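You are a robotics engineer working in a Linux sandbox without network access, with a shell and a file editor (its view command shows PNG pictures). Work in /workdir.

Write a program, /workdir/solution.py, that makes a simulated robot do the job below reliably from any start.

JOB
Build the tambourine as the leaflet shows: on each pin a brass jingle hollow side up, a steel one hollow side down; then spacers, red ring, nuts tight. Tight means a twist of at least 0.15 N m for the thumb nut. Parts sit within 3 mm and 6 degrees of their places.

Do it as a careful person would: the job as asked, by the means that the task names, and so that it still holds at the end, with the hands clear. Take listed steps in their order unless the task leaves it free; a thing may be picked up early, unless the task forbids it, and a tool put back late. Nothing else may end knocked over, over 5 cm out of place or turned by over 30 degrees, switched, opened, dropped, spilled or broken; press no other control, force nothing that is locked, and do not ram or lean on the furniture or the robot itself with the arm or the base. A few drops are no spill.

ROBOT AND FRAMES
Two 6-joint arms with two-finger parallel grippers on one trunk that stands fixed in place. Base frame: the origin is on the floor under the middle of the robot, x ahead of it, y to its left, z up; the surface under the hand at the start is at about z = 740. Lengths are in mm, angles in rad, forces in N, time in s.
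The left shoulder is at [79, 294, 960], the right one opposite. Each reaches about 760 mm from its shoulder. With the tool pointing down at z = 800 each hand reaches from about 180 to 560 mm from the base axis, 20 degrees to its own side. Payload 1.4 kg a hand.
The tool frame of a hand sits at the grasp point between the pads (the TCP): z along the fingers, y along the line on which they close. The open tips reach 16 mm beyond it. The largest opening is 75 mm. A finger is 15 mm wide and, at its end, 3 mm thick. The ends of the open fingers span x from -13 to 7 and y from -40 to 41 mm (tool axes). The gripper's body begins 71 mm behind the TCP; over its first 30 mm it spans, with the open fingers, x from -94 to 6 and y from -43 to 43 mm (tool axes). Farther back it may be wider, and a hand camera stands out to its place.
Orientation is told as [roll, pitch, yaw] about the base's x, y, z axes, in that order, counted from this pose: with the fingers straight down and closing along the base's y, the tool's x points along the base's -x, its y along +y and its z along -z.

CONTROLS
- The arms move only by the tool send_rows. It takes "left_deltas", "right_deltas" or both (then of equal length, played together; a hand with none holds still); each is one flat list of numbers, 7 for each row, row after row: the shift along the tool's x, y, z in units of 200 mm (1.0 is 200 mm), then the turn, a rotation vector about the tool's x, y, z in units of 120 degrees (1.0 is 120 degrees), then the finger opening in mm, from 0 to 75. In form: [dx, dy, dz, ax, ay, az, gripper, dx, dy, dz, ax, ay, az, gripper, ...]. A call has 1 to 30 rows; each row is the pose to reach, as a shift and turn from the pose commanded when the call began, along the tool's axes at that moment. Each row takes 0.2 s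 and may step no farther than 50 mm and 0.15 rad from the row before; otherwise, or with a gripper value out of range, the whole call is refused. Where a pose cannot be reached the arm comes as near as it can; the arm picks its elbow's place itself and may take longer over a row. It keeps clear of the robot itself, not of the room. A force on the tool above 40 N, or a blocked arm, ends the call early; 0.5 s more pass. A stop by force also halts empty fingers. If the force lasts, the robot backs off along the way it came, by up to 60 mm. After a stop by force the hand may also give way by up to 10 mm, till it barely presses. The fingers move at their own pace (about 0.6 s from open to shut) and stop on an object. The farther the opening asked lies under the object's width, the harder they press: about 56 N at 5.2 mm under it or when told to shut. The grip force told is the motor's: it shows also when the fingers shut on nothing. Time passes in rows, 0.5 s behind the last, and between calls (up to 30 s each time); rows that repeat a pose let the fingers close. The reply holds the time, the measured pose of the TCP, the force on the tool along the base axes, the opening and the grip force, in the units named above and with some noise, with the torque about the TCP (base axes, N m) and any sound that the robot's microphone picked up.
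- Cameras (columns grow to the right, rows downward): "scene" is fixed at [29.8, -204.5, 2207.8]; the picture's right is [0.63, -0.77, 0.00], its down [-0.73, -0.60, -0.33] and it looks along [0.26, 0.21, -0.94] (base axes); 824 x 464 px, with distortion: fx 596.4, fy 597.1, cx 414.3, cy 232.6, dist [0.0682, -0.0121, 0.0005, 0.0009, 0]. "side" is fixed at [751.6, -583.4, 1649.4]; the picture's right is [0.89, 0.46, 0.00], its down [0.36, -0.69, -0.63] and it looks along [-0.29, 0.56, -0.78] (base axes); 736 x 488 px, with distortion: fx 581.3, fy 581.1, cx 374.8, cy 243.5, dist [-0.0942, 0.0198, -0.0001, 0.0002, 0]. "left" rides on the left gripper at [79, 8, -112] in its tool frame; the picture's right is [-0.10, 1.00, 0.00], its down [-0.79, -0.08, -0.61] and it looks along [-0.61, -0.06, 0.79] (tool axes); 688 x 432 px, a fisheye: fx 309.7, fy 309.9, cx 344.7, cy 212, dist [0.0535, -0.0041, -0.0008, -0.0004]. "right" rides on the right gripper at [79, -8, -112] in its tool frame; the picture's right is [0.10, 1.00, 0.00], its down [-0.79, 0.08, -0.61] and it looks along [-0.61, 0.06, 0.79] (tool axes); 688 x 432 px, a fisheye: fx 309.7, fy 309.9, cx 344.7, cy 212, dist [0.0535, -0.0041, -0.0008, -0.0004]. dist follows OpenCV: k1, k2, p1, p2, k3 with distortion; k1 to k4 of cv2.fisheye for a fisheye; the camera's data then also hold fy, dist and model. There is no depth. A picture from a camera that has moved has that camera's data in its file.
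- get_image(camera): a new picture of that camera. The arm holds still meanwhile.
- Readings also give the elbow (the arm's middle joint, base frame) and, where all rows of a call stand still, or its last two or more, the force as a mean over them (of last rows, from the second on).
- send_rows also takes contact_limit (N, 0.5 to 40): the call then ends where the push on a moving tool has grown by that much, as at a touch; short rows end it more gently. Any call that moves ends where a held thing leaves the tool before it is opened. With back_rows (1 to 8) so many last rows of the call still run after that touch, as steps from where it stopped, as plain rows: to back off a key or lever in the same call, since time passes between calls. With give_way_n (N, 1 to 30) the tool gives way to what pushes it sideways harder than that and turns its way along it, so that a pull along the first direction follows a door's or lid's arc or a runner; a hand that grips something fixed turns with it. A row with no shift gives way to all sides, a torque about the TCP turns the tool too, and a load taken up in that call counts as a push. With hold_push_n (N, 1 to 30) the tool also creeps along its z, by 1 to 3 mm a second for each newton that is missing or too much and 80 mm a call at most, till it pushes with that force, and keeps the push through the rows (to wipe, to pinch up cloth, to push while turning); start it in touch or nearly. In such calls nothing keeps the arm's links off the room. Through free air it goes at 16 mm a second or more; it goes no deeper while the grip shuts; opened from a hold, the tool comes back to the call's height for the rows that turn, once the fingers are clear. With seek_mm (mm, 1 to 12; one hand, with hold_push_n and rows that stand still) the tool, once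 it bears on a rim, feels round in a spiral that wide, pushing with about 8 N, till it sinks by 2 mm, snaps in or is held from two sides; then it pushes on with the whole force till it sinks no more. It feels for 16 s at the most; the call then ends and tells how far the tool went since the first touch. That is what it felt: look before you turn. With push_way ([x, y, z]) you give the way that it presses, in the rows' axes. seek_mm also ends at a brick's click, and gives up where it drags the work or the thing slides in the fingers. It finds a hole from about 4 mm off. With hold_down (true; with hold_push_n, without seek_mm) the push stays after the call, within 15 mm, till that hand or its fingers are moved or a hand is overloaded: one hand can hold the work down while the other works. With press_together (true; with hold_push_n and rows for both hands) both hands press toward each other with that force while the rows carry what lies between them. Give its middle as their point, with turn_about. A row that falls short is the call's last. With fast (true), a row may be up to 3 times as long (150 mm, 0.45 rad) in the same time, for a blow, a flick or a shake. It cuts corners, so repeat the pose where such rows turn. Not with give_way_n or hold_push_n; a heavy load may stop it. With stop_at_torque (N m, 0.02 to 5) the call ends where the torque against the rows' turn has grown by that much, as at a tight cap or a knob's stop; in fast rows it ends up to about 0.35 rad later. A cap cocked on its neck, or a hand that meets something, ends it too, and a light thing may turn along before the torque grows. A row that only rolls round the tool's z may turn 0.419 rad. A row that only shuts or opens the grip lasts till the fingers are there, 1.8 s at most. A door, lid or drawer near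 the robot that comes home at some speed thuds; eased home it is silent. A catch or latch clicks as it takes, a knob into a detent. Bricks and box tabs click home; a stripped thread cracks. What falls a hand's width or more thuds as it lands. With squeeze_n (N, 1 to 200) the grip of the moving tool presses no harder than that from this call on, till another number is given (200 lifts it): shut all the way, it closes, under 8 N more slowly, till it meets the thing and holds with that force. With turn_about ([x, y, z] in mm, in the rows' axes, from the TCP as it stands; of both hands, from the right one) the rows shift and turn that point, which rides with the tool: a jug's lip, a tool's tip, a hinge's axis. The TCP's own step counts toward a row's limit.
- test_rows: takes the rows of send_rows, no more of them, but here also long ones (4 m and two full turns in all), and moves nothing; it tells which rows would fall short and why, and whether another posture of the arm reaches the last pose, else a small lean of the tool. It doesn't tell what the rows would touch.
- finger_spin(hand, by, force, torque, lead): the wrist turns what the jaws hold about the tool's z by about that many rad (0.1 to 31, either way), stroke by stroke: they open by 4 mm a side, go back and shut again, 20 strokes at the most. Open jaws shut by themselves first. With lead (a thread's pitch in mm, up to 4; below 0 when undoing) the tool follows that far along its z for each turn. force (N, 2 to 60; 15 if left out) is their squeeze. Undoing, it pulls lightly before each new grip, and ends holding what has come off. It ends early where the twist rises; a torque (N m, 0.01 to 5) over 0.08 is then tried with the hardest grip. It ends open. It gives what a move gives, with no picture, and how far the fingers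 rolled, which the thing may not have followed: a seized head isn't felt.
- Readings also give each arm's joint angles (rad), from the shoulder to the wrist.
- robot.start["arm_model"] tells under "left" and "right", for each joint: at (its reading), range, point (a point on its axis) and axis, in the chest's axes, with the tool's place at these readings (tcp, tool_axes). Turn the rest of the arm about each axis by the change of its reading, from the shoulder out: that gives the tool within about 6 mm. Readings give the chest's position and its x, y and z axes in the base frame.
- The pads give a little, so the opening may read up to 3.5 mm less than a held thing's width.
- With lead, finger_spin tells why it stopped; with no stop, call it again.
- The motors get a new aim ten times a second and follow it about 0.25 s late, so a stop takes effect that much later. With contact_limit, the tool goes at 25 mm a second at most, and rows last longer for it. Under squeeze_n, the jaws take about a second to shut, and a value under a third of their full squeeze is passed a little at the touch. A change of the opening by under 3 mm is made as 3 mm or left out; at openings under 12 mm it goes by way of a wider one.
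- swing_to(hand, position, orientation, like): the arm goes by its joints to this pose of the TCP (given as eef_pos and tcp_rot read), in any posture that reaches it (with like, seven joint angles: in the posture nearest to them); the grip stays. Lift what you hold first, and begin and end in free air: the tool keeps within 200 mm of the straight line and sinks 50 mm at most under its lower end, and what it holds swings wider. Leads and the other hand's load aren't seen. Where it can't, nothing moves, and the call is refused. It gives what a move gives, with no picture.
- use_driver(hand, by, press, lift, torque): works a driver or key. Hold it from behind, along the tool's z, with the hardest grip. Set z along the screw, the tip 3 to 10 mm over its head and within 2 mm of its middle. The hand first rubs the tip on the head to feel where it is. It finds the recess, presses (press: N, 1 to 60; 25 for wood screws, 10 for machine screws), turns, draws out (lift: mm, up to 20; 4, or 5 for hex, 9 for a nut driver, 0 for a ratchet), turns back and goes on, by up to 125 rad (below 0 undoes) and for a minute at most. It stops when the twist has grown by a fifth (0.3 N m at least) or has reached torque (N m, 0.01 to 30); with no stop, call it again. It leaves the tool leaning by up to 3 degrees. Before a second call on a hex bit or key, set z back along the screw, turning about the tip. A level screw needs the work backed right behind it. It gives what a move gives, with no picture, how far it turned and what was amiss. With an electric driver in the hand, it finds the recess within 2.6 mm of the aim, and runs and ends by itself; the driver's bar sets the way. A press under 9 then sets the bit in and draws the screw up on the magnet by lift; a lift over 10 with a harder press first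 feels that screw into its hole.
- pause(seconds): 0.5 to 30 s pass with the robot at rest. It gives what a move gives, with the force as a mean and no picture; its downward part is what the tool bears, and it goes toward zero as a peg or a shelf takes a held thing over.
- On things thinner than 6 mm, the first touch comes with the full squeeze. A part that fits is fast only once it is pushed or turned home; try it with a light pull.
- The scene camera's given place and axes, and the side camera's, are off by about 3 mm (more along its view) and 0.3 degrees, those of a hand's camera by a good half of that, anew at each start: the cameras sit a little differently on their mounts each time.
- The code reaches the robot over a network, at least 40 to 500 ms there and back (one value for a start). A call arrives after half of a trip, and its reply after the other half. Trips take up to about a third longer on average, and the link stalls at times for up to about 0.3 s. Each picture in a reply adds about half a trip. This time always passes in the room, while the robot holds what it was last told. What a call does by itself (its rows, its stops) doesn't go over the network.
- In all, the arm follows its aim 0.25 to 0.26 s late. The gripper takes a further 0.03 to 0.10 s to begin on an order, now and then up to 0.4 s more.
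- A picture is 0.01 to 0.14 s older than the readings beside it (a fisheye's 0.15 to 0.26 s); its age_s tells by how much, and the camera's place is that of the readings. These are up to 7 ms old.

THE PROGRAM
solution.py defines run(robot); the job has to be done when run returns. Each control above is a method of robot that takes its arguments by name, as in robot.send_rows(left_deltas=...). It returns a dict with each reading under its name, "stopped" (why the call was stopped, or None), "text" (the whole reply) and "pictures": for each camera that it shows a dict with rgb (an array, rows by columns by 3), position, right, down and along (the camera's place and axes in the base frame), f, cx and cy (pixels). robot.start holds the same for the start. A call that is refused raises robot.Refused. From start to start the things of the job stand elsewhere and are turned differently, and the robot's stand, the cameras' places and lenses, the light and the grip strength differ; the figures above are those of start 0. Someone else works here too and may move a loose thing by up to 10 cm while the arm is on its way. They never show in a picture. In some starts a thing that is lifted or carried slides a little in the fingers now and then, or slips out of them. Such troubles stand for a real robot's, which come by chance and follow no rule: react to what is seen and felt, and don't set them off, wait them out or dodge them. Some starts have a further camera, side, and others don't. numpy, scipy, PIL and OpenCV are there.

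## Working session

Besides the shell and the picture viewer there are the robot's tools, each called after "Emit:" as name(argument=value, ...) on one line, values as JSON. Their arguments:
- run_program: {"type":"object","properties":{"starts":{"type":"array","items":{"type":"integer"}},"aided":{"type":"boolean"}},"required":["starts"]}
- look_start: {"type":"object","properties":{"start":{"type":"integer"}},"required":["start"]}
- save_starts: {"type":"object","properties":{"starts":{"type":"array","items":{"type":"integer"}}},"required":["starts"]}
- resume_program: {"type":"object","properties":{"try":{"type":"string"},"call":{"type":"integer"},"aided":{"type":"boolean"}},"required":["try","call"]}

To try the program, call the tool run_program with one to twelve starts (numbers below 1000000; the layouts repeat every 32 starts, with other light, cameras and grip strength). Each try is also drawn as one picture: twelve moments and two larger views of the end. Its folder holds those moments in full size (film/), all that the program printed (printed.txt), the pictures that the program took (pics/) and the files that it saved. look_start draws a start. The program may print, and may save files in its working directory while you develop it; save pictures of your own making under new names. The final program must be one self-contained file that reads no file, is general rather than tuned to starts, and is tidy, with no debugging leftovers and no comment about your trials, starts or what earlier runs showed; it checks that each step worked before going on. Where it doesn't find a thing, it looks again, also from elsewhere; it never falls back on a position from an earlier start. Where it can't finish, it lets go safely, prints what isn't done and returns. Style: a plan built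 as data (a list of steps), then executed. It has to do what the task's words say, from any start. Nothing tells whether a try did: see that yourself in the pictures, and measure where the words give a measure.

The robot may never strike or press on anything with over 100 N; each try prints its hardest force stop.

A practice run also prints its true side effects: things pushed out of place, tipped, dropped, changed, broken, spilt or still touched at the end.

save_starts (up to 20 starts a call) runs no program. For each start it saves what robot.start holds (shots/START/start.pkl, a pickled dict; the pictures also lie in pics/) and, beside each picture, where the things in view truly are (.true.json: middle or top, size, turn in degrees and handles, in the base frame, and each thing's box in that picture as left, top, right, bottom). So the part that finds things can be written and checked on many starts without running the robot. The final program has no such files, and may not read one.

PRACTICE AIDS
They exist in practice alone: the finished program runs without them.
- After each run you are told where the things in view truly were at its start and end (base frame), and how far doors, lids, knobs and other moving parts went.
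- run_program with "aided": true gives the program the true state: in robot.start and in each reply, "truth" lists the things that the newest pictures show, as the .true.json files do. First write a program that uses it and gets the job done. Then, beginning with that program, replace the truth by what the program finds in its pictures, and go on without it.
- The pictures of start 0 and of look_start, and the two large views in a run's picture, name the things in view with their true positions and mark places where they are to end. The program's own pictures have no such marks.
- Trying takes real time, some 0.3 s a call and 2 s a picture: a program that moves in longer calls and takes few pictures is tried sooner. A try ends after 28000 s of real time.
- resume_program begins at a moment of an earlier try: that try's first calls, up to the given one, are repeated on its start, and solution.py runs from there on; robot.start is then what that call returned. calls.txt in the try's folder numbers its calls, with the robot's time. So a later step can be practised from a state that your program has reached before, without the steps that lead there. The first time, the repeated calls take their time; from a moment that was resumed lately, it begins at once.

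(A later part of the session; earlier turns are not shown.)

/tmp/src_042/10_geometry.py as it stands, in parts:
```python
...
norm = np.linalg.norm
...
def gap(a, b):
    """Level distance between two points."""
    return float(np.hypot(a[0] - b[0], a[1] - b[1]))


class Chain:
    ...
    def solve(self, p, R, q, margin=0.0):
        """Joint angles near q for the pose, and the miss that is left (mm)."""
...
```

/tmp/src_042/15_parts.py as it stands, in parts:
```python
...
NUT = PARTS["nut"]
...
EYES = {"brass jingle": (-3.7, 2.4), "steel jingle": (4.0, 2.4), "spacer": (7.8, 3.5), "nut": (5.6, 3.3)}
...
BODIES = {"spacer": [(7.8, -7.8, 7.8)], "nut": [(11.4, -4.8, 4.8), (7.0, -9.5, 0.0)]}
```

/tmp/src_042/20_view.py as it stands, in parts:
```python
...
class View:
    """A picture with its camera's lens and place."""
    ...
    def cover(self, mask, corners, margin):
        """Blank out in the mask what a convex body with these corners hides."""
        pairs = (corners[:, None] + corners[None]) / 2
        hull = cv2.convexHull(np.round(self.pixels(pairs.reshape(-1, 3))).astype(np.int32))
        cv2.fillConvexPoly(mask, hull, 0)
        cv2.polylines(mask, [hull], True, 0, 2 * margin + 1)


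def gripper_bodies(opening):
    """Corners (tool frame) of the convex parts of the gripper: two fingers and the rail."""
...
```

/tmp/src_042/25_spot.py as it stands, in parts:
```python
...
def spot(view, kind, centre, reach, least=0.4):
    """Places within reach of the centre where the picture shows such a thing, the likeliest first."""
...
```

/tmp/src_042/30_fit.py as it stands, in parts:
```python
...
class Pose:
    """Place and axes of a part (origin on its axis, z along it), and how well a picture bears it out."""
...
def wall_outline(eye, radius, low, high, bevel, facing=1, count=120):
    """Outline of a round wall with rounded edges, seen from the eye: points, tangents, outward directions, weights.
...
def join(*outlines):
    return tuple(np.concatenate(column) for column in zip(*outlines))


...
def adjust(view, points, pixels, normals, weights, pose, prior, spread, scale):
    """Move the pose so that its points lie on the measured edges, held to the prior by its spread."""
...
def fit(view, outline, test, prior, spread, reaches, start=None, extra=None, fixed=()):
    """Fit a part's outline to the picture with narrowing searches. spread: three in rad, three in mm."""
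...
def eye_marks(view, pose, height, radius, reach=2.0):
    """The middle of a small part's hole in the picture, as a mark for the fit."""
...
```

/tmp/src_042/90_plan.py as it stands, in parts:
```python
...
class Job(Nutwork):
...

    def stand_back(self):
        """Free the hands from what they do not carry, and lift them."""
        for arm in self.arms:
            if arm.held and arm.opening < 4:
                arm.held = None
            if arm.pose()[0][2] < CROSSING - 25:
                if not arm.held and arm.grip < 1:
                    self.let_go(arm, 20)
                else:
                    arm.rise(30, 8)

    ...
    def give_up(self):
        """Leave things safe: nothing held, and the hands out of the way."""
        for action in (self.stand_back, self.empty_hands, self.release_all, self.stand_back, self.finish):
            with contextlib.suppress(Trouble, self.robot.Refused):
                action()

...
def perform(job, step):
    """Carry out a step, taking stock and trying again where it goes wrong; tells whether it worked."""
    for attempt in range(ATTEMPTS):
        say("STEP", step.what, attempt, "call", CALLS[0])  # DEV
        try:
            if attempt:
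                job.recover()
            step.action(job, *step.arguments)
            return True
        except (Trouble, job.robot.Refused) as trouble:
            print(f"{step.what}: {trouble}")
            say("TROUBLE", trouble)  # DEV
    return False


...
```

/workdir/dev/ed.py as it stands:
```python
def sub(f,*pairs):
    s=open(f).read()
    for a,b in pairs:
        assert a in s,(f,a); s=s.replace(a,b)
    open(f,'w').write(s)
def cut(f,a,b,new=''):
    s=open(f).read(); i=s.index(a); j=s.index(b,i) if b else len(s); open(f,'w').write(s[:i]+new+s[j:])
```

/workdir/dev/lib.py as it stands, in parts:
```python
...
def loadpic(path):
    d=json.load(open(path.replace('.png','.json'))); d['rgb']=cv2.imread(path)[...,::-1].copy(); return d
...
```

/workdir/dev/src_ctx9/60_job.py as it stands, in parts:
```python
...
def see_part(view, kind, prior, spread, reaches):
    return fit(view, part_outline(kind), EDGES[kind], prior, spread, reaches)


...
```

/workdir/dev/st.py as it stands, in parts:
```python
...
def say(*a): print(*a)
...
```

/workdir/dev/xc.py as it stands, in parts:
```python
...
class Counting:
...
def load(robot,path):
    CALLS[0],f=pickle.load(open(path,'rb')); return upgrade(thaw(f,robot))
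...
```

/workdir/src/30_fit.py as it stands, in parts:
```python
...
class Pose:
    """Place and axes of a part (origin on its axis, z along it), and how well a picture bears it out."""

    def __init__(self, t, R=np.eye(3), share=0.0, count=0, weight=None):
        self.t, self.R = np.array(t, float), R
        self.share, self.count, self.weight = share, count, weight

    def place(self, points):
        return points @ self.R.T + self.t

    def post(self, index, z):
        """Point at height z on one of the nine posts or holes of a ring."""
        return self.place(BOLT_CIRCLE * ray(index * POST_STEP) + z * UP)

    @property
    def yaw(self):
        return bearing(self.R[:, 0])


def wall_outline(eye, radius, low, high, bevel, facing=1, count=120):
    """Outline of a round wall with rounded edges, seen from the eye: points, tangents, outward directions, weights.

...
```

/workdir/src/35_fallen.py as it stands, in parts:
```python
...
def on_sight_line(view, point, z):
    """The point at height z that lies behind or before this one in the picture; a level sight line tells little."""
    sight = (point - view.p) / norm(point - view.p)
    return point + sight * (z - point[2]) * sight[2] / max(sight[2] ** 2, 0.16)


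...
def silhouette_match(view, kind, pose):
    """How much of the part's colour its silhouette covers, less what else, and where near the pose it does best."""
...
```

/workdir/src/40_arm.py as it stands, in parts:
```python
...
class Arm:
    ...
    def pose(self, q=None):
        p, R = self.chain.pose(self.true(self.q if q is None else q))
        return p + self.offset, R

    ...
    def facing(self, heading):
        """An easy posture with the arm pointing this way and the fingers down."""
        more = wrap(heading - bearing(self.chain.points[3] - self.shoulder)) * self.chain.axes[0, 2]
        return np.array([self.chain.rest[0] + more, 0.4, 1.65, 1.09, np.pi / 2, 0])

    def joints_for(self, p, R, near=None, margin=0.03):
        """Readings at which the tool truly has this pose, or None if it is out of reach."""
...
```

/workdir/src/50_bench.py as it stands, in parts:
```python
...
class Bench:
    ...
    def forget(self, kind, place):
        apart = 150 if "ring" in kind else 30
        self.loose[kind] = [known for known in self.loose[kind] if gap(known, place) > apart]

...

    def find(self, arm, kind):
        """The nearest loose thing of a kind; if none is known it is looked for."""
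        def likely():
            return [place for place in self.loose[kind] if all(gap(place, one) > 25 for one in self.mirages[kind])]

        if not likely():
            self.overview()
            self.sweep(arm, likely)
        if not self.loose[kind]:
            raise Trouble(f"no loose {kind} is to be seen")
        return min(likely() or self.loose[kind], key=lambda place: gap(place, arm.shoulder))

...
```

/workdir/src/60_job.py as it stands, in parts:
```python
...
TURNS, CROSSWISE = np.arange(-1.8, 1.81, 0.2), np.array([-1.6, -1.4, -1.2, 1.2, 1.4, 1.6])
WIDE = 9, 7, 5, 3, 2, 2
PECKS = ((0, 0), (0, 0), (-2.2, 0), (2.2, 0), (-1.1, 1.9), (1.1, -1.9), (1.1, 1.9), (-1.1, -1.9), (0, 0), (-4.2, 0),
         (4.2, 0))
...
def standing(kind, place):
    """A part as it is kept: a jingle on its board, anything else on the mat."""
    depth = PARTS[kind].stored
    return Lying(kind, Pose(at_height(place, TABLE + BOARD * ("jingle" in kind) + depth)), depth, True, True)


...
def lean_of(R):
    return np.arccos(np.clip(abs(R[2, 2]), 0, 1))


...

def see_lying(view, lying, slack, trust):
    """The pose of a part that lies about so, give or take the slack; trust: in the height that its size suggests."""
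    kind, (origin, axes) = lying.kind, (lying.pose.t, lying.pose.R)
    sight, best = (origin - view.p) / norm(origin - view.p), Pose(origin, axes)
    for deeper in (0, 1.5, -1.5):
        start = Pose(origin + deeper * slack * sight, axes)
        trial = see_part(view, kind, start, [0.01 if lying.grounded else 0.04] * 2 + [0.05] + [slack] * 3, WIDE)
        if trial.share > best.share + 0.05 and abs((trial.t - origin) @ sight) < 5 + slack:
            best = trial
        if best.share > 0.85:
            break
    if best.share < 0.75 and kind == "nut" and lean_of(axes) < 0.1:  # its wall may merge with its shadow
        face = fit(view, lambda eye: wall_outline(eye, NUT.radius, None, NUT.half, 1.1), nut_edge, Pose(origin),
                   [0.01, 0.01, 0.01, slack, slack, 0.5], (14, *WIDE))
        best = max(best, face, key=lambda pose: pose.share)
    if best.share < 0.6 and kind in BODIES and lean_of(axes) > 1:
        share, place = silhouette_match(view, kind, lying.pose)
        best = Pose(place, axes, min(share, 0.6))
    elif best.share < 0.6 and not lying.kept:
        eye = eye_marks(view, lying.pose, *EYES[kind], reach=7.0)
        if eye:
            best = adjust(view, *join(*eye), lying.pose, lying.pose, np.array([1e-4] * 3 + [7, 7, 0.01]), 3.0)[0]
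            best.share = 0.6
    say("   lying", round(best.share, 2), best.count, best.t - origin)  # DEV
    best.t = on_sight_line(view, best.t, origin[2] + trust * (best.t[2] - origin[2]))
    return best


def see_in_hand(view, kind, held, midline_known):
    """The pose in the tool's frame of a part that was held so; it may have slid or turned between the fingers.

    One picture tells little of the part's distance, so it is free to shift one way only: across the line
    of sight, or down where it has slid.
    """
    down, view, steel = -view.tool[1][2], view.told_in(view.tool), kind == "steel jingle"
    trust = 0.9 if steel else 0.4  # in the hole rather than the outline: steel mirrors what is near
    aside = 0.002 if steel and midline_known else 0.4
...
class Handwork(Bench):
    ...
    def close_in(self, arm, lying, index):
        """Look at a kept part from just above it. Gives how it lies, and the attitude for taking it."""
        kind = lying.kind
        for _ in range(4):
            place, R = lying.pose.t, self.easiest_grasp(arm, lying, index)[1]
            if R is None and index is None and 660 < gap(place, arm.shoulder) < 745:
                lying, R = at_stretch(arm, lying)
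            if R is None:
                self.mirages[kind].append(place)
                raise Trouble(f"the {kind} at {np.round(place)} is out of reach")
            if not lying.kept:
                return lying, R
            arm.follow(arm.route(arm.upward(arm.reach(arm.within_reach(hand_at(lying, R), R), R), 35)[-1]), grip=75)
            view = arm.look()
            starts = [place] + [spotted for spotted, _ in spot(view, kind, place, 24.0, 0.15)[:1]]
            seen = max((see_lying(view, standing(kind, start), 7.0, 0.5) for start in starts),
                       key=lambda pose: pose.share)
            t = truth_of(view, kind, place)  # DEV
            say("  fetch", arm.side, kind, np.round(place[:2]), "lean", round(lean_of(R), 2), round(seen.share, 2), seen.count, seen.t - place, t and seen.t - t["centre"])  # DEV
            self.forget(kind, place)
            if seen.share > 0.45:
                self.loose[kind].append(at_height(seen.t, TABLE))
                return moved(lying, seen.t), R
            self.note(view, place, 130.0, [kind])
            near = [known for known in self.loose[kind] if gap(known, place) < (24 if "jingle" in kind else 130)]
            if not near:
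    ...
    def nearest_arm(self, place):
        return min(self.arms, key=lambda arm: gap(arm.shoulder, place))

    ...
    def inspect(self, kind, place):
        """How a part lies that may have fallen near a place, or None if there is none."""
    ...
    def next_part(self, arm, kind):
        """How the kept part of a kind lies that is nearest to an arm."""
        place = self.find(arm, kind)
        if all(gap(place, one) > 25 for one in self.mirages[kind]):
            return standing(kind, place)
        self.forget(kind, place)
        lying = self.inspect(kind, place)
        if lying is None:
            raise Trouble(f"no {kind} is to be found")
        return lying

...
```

View /tmp/a.png

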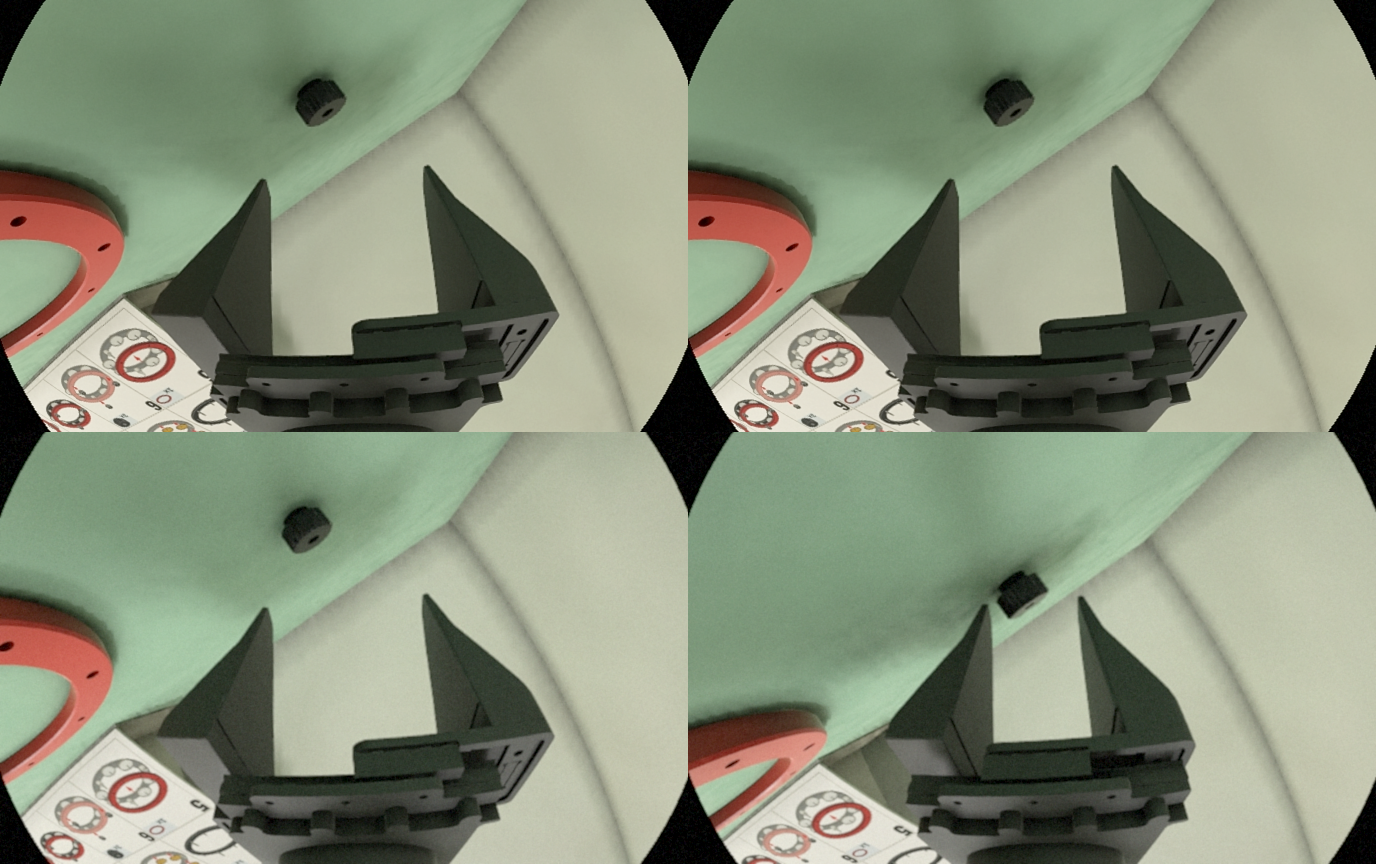

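```bash
cd /workdir; cat src/35_fallen.py src/25_spot.py
```

```text
# ---------------------------------------------------------------------- telling how a fallen part lies

def tilted(axis):
    """Axes whose z lies along this axis, reached by the shortest turn from upright."""
    across = np.cross(UP, axis) + [1e-9, 0, 0]
    return turn(across / norm(across) * np.arctan2(norm(across), axis[2]))


def on_sight_line(view, point, z):
    """The point at height z that lies behind or before this one in the picture; a level sight line tells little."""
    sight = (point - view.p) / norm(point - view.p)
    return point + sight * (z - point[2]) * sight[2] / max(sight[2] ** 2, 0.16)


def holeness(view, radius):
    """How much each pixel looks like the middle of a hole with this radius (pixels)."""
    colour, contrast = np.log(cv2.GaussianBlur(view.image, (0, 0), 0.3 * radius) + 20), 0.8
    for step in np.round(1.7 * radius * ray(np.arange(8) * np.pi / 4)[:, :2]).astype(int):
        change = np.roll(colour, step, (0, 1)) - colour
        contrast = np.minimum(contrast, np.maximum(change[..., 0], np.minimum(2 * np.ptp(change, axis=2), 0.2)))
    return (np.sqrt(contrast) * view.free).astype(np.float32)


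def small_holes(views, radius, place, reach, count):
    """Holes near a place that all the pictures show, the clearest first; each as a point for every picture."""
    maps = [holeness(view, radius * view.focal[0] / norm(place - view.p)) for view in views]
    grid = np.arange(-reach, reach + 1, 1.5)
    points = place + np.stack(np.meshgrid(grid, grid, np.arange(0, 44, 2.0)), -1).reshape(len(grid), -1, 3)
    score = sum(sample(cv2.GaussianBlur(cv2.dilate(layer, np.ones((5, 5))), (0, 0), 1.5), view.pixels(points))
                for view, layer in zip(views, maps))
    sight = np.mean([(place - view.p) / norm(place - view.p) for view in views], axis=0)
    patch = np.stack(np.meshgrid(*[np.arange(-2.4, 2.5, 0.3)] * 2, [0]), -1).reshape(1, -1, 3)
    for _ in range(count):
        hole = points[np.unravel_index(score.argmax(), score.shape)]
        score[norm(np.cross(points - hole, sight), axis=2) < 10] = 0
        clear = [sample(layer, view.pixels(hole + patch))[0] for view, layer in zip(views, maps)]
        yield [hole + np.average(patch[0], 0, np.clip(one - 0.85 * one.max(), 1e-9, None)) for one in clear]


def rim_support(view, centres, axes, radius):
    """How well the picture shows edges along circles with these middles and axes."""
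    first = np.cross(axes, [0, 1, 0])
    first /= norm(first, axis=1)[:, None]
    angles = np.arange(48)[:, None] * np.pi / 24
    pixels = view.pixels(centres[:, None] + radius * (
        np.cos(angles) * first[:, None] + np.sin(angles) * np.cross(axes, first)[:, None]))
    along = np.roll(pixels, 1, 1) - np.roll(pixels, -1, 1)
    along /= norm(along, axis=2)[..., None]
    right, down = (sample(slope, pixels) for slope in view.slopes)
    across = (norm(right * along[..., 1:] - down * along[..., :1], axis=2)
              - norm(right * along[..., :1] + down * along[..., 1:], axis=2))
    free = sample(view.free, pixels)
    return (np.tanh(np.maximum(across, 0) / 0.12) * free).sum(1) / np.maximum(free.sum(1), 30)


def jingle_round(views, kind, holes, step):
    """The pose of the jingle that has its hole there: of all tilts and heights, those that its rim bears out."""
    leans = np.stack(np.meshgrid(*[np.arange(-0.7, 0.71, step)] * 2), -1).reshape(-1, 2)
    leans = leans[norm(leans, axis=1) < 0.72]
    axes = np.c_[leans, np.sqrt(1 - (leans ** 2).sum(1))]
    axes, radius, best = np.vstack([axes, -axes]), PARTS[kind].radius, Pose(holes[0])
    for z in np.arange(max(TABLE - 2, holes[0][2] - 10), holes[0][2] + 11, 40 * step):
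        centres = [on_sight_line(view, hole, z) - EYES[kind][0] * axes for view, hole in zip(views, holes)]
        support = np.mean([0.7 * rim_support(view, middles, axes, radius)
                           + 0.3 * rim_support(view, middles, axes, radius - 2)
                           for view, middles in zip(views, centres)], axis=0)
        if support.max() > best.share:
            best = Pose(np.mean(centres, axis=0)[support.argmax()], tilted(axes[support.argmax()]), support.max())
    return best


def in_all(views, kind, pose, spread, reaches):
    """A part's pose fitted to each of several pictures, and averaged."""
    fits = [see_part(view, kind, pose, spread, reaches) for view in views]
    shares = np.array([one.share for one in fits]) + 1e-3
    axis = np.average([one.R[:, 2] for one in fits], 0, shares ** 2)
    return Pose(np.average([one.t for one in fits], 0, shares ** 2), tilted(axis), shares.mean())


def fallen_jingle(views, kind, place, others):
    """The pose of a jingle that lies anyhow near a place and is none of the others, or None."""
    options = []
    for holes in small_holes(views, EYES[kind][1], place, 70, 10):
        brass = any(coverage(view, "brass", Pose(hole), 5, 14) > 0.3 for view, hole in zip(views, holes))
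        if brass == (kind == "brass jingle"):
            pose = jingle_round(views, kind, holes, 0.1)
            known = any(gap(pose.t, other) < 12 for other in others)
            options.append((pose.share - gap(pose.t, place) / 400 - 0.4 * known, len(options), holes))
    if not options or max(options)[0] < 0.3:
        return None
    pose = jingle_round(views, kind, max(options)[2], 0.05)
    fitted = in_all(views, kind, pose, [0.02, 0.02, 0.02, 4, 4, 4], (4, 3, 2, 2))
    return fitted if fitted.share > 0.6 else pose


def silhouette_match(view, kind, pose):
    """How much of the part's colour its silhouette covers, less what else, and where near the pose it does best."""
    rim = ray(np.arange(24) * np.pi / 12)
    middle, size, reach = np.round(view.pixels(pose.t)).astype(int), 44, 24
    shape = np.zeros((2 * size + 1, 2 * size + 1), np.float32)
    for radius, low, high in BODIES[kind]:
        corners = view.pixels(pose.place(np.vstack([radius * rim + low * UP, radius * rim + high * UP])))
        hull = cv2.convexHull(np.round(16 * (corners - middle + size)).astype(np.int32))
        cv2.fillConvexPoly(shape, hull, 1, shift=4)
    evidence = (2 * np.maximum(view.colours[LOOKS[kind][1]], 1 - view.colours["mat"]) - 1) * view.free
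    patch = cv2.getRectSubPix(evidence.astype(np.float32), (2 * (size + reach) + 1,) * 2, middle.tolist())
    _, score, _, best = cv2.minMaxLoc(cv2.matchTemplate(patch, shape, cv2.TM_CCORR))
    rates = np.array([view.pixels(pose.t + step) - view.pixels(pose.t) for step in np.eye(3)[:2]]).T
    area = np.pi * (PARTS[kind].radius * view.focal[0] / norm(pose.t - view.p)) ** 2
    return score / area, pose.t + [*np.linalg.solve(rates, np.subtract(best, reach)), 0]


def fallen_block(views, kind, place):
    """The pose of a spacer or nut that lies anyhow on the mat near a place."""
    part, options = PARTS[kind], []
    ways = [(UP, part.fallen), (-UP, part.half)] + [(axis, part.radius) for axis in ray(np.arange(36) * np.pi / 18)]
    for axis, height in ways:
        scores, places = zip(*(silhouette_match(view, kind, Pose(place + height * UP, tilted(axis))) for view in views))
        options.append(Pose(np.median(places, axis=0), tilted(axis), np.mean(scores)))
    options[0].share += 0.02  # more parts land upright than not
    say("  block", np.array([options[0].share, options[1].share, max(o.share for o in options[2:])]) * 100)  # DEV
    return max(options, key=lambda pose: pose.share)


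# ------------------------------------------------------------------------- spotting things roughly

def ramp(value, none, full):
    return np.clip((value - none) / (full - none), 0, 1).astype(np.float32)


def colours(view):
    """How much each pixel looks like each material, from 0 to 1."""
    smooth = np.log(cv2.GaussianBlur(view.image, (0, 0), 0.6) + 6)
    yellow, level, matness = smooth[..., 1] - smooth[..., 2], smooth[..., 1], view.matness
    mat = ramp(matness, 0.4, 0.7) * ramp(matness, 2.2, 1.6)
    wide = max(view.image.shape) / 30
    level = level - cv2.GaussianBlur(level * mat + 1e-3 * np.median(level), (0, 0), wide) / cv2.GaussianBlur(
        mat + 1e-3, (0, 0), wide)
    plain = ramp(matness, 0.75, 0.45) * ramp(matness, -0.7, -0.35) * ramp(yellow, 0.45, 0.3)
    red = ramp(matness, -1.0, -2.0) * ramp(yellow, 1.0, 0.7)
    brass = ramp(yellow, 0.65, 0.95) * ramp(matness, 0.3, 0)
    wood = ramp(matness, 0.1, -0.25) * ramp(yellow, 0.25, 0.38) * (1 - brass) * (1 - red)
    return {"mat": mat, "red": red, "brass": brass, "ground": np.maximum(mat, wood),
            "dark": ramp(level, -0.5, -0.85) * (1 - red) * (1 - brass), "pale": plain * ramp(level, -0.75, -0.45),
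            "dull": np.maximum(plain * ramp(level, 0.1, -0.3), ramp(level, -0.7, -1.0) * (1 - red) * (1 - brass))}


# kind: height seen, its colour and radii, the colour and radii of its surroundings
LOOKS = {
    "pin ring": (8, "dull", (79, 95), "mat", (50, 70)),
    "red ring": (8, "red", (79, 95), "mat", (50, 70)),
    "brass jingle": (21, "brass", (5, 19), "ground", (29, 39)),
    "steel jingle": (21, "pale", (5, 19), "ground", (29, 39)),
    "spacer": (9, "pale", (0, 7), "mat", (17, 25)),
    "nut": (11, "dark", (0, 9), "mat", (20, 28)),
}


def on_worktop(points):
    return (points[..., 0] > WORKTOP[0]) & (points[..., 0] < WORKTOP[1]) & (np.abs(points[..., 1]) < WORKTOP[2])


def spot(view, kind, centre, reach, least=0.4):
    """Places within reach of the centre where the picture shows such a thing, the likeliest first."""
    height, colour, core, ground, around = LOOKS[kind]
    step = 4.0 if "ring" in kind else 2.0
    size = np.ceil(max(core[1], around[1]) / step) * step
    layers = np.dstack([view.colours[colour], view.colours[ground]])
    layers, free, points = plan_view(view, layers, centre, TABLE + height, reach + size, step)
    score, r = 1.0, radii(size, step)
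    for index, (inner, outer) in enumerate((core, around)):
        kernel = (r >= inner) & (r <= outer)
        kernel = (kernel / kernel.sum()).astype(np.float32)
        seen = cv2.filter2D(free, -1, kernel, borderType=cv2.BORDER_CONSTANT)
        share = cv2.filter2D(layers[..., index] * free, -1, kernel, borderType=cv2.BORDER_CONSTANT) / np.maximum(
            seen, 0.25 if "ring" in kind else 0.6)
        score = score * (share if index == 0 else np.clip(share, 0, 1) ** (4 if ground == "mat" else 2))
    score = cv2.GaussianBlur(score * (norm(points[..., :2] - centre[:2], axis=2) < reach), (0, 0), 1)
    score *= on_worktop(points)
    places = []
    while score.max() > least:
        best = points[np.unravel_index(score.argmax(), score.shape)]
        near = norm(points - best, axis=2)
        weights = np.clip(score - 0.7 * score.max(), 0, None) * (near < 10)
        places.append((at_height((points * weights[..., None]).sum((0, 1)) / weights.sum(), TABLE), score.max()))
        score[near < 1.2 * core[1] + 10] = 0
    return places


def spot_fallen(views, kind, known):
    """Places where the pictures show a patch of such a part's colour outside the known discs (place, radius)."""
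    height, colour, (_, radius) = LOOKS[kind][:3]
    r, total, weight = radii(radius + 20, 2.0), 0, 1e-3
    kernels = [(mask / mask.sum()).astype(np.float32) for mask in (r <= radius, np.abs(r - radius - 14) <= 5)]
    for view in views:
        layer, free, points = plan_view(view, view.colours[colour], MIDDLE, TABLE + 0.7 * height, 680, 2.0)
        for place, size in known:
            free[norm(points[..., :2] - place[:2], axis=2) < size] = 0
        seen = [cv2.filter2D(free, -1, kernel) for kernel in kernels]
        core, around = (cv2.filter2D(layer * free, -1, kernel) / np.maximum(share, 0.6)
                        for kernel, share in zip(kernels, seen))
        total, weight = total + (core - 1.5 * around) * seen[0], weight + seen[0]
    score, places = total / weight * on_worktop(points), []
    while score.max() > 0.2 and len(places) < 12:
        places.append((at_height(points[np.unravel_index(score.argmax(), score.shape)], TABLE), score.max()))
        score[norm(points[..., :2] - places[-1][0][:2], axis=2) < 40] = 0
    return places
```

```bash
cd /workdir; cat > /tmp/e4.py <<'E'
import sys; sys.path.insert(0,'dev')
from ed import *
sub('src/60_job.py',
("""spot(view, kind, place, 24.0, 0.15)[:1]]
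""","""spot(view, kind, place, 24.0, 0.15)[:1]]
            if kind in BODIES:
                starts.append(silhouette_match(view, kind, lying.pose)[1])
"""),
("""        if all(gap(place, one) > 25 for one in self.mirages[kind]):
            return standing(kind, place)
        self.forget(kind, place)
        lying = self.inspect(kind, place)
        if lying is None:
""","""        if not self.doubts(kind, place) or gap(place, self.nearest_arm(place).shoulder) > FAR:
            return standing(kind, place)
        self.forget(kind, place)
        lying = self.inspect(kind, place)
        if lying is None:
            self.mirages[kind].append(place)
"""),
("660 < gap(place, arm.shoulder) < 745:","FAR < gap(place, arm.shoulder) < FARTHEST:"),
("""WIDE = 9, 7, 5, 3, 2, 2
""","""FAR, FARTHEST = 660.0, 745.0  # between these distances from the shoulder a part takes the arm's whole length
WIDE = 9, 7, 5, 3, 2, 2
"""))
sub('src/50_bench.py',
("""    def find(self, arm, kind):
""","""    def doubts(self, kind, place):
        \"\"\"How often a closer look has found no such thing at a place.\"\"\"
        return sum(gap(place, mirage) < 25 for mirage in self.mirages[kind])

    def find(self, arm, kind):
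"""),
("""            return [place for place in self.loose[kind] if all(gap(place, one) > 25 for one in self.mirages[kind])]
""","""            return any(not self.doubts(kind, place) for place in self.loose[kind])
"""),
("""min(likely() or self.loose[kind], key=lambda place: gap(place, arm.shoulder))""",
"""min(self.loose[kind], key=lambda place: (self.doubts(kind, place), gap(place, arm.shoulder)))"""))
sub('src/90_plan.py',
("""        except (Trouble, job.robot.Refused) as trouble:
""","""        except job.mishaps as trouble:
"""),
("""            with contextlib.suppress(Trouble, self.robot.Refused):
""","""            with contextlib.suppress(*self.mishaps):
"""),
("""    def stand_back(self):
""","""    @property
    def mishaps(self):
        \"\"\"What ends an attempt at a step: a failed check, a refused call, or a picture that nothing fits.\"\"\"
        return Trouble, self.robot.Refused, ValueError, IndexError, cv2.error

    def stand_back(self):
"""),
("""            say("TROUBLE", trouble)  # DEV
""","""            say("TROUBLE", trouble, "" if isinstance(trouble, Trouble) else traceback.format_exc())  # DEV
"""))
E
python /tmp/e4.py; cat > /tmp/t2.py <<'E'
exec(open('/workdir/dev/st.py').read())
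class R: start=None; Refused=Exception
J=load(Counting(R()),'/workdir/runs/045_start58/state_home.pkl'); a=J.left
d=loadpic('/workdir/runs/045_start58/pics/082_left.png'); v=View(d)
# true pose via told camera
p=v.p-v.R@a.told_mount[1].T@a.told_mount[0]; Rr=v.R@a.told_mount[1].T
q,_=a.chain.solve(p,Rr,a.joints_for(p,Rr,margin=-0.2) if a.joints_for(p,Rr,margin=-0.2) is not None else a.facing(0.4))
a.q=q; v.tool=p,Rr=a.pose(); v.p,v.R=p+Rr@a.mount[0],Rr@a.mount[1]
for b in gripper_bodies(75): v.cover(v.free,b@Rr.T+p,5)
for place in ([729.7,577.9,740.],[720,590,740.],[735,590,740.]):
    l=standing('nut',np.array(place)); s=silhouette_match(v,'nut',l.pose); print(s)
    see_lying(v,l,7.,.5); print(see_lying(v,standing('nut',s[1]),7.,.5).t)
E
python /tmp/t2.py
```

```text
(np.float64(0.9303174227718076), array([744.7, 588. , 749.5]))
   lying 0.43 27 [0.  9.6 0.2]
   lying 0.86 54 [7.5 1.9 0.4]
[752.6 589.9 749.7]
(np.float64(0.7405278921171163), array([742.5, 589.6, 749.5]))
   lying 0.46 29 [ 9.2 -2.5  0.3]
   lying 0.86 54 [9.6 0.3 0.4]
[752.5 589.9 749.8]
(np.float64(0.9853349622488774), array([744.8, 589.1, 749.5]))
   lying 0.8 74 [-8.8 -2.9  8. ]
   lying 0.86 54 [7.5 0.8 0.4]
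[752.6 589.9 749.7]
```

```bash
cd /workdir; cat > /tmp/e5.py <<'E'
import sys; sys.path.insert(0,'dev')
from ed import *
sub('src/60_job.py',
("""            if kind in BODIES:
                starts.append(silhouette_match(view, kind, lying.pose)[1])
""",""))
cut('src/60_job.py','def see_lying(','def see_in_hand(','''def see_lying(view, lying, slack, trust):
    """The pose of a part that lies about so, give or take the slack; trust: in the height that its size suggests."""
    kind, (origin, axes) = lying.kind, (lying.pose.t, lying.pose.R)
    distance, best = norm(origin - view.p), Pose(origin, axes)
    sight, spread = (origin - view.p) / distance, [0.01 if lying.grounded else 0.04] * 2 + [0.05] + [slack] * 3
    for deeper in (0, 1.5, -1.5):
        trial = see_part(view, kind, Pose(origin + deeper * slack * sight, axes), spread, WIDE)
        if trial.share > best.share + 0.05 and abs((trial.t - origin) @ sight) < 5 + slack:
            best = trial
        if best.share > 0.85:
            break
    if best.share < 0.75 and kind == "nut" and lean_of(axes) < 0.1 and sight[2] < -0.45:
        face = fit(view, lambda eye: wall_outline(eye, NUT.radius, None, NUT.half, 1.1), nut_edge, Pose(origin),
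                   [0.01, 0.01, 0.01, slack, slack, 0.5], (14, *WIDE))  # its wall may merge with its shadow
        best = max(best, face, key=lambda pose: pose.share)
    if best.share < 0.6 and kind in BODIES:
        share, place = silhouette_match(view, kind, lying.pose)
        if lean_of(axes) > 1:
            best = Pose(place, axes, min(share, 0.6))
        else:
            start = Pose(view.p + (place - view.p) * distance / norm(place - view.p), axes)
            best = max(best, see_part(view, kind, start, spread, WIDE), key=lambda pose: pose.share)
    if best.share < 0.6 and not lying.kept and lean_of(axes) < 1:
        eye = eye_marks(view, lying.pose, *EYES[kind], reach=7.0)
        if eye:
            best = adjust(view, *join(*eye), lying.pose, lying.pose, np.array([1e-4] * 3 + [7, 7, 0.01]), 3.0)[0]
            best.share = 0.6
    say("   lying", round(best.share, 2), best.count, best.t - origin)  # DEV
    best.t = on_sight_line(view, best.t, origin[2] + trust * (best.t[2] - origin[2]))
    return best


''')
E
python /tmp/e5.py; sed -i 's/^    see_lying(v,l,7.,.5).*/    print(see_lying(v,l,7.,.5).t)/' /tmp/t2.py; python /tmp/t2.py
```

```text
(np.float64(0.9303174227718076), array([744.7, 588. , 749.5]))
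   lying 0.8 74 [-3.2  9.3  7.9]
[734.4 588.  754.6]
(np.float64(0.7405278921171163), array([742.5, 589.6, 749.5]))
   lying 0.8 74 [ 6.1 -2.9  8.1]
[734.1 588.  754.6]
(np.float64(0.9853349622488774), array([744.8, 589.1, 749.5]))
   lying 0.8 74 [-8.8 -2.9  8. ]
[734.2 588.  754.6]
```

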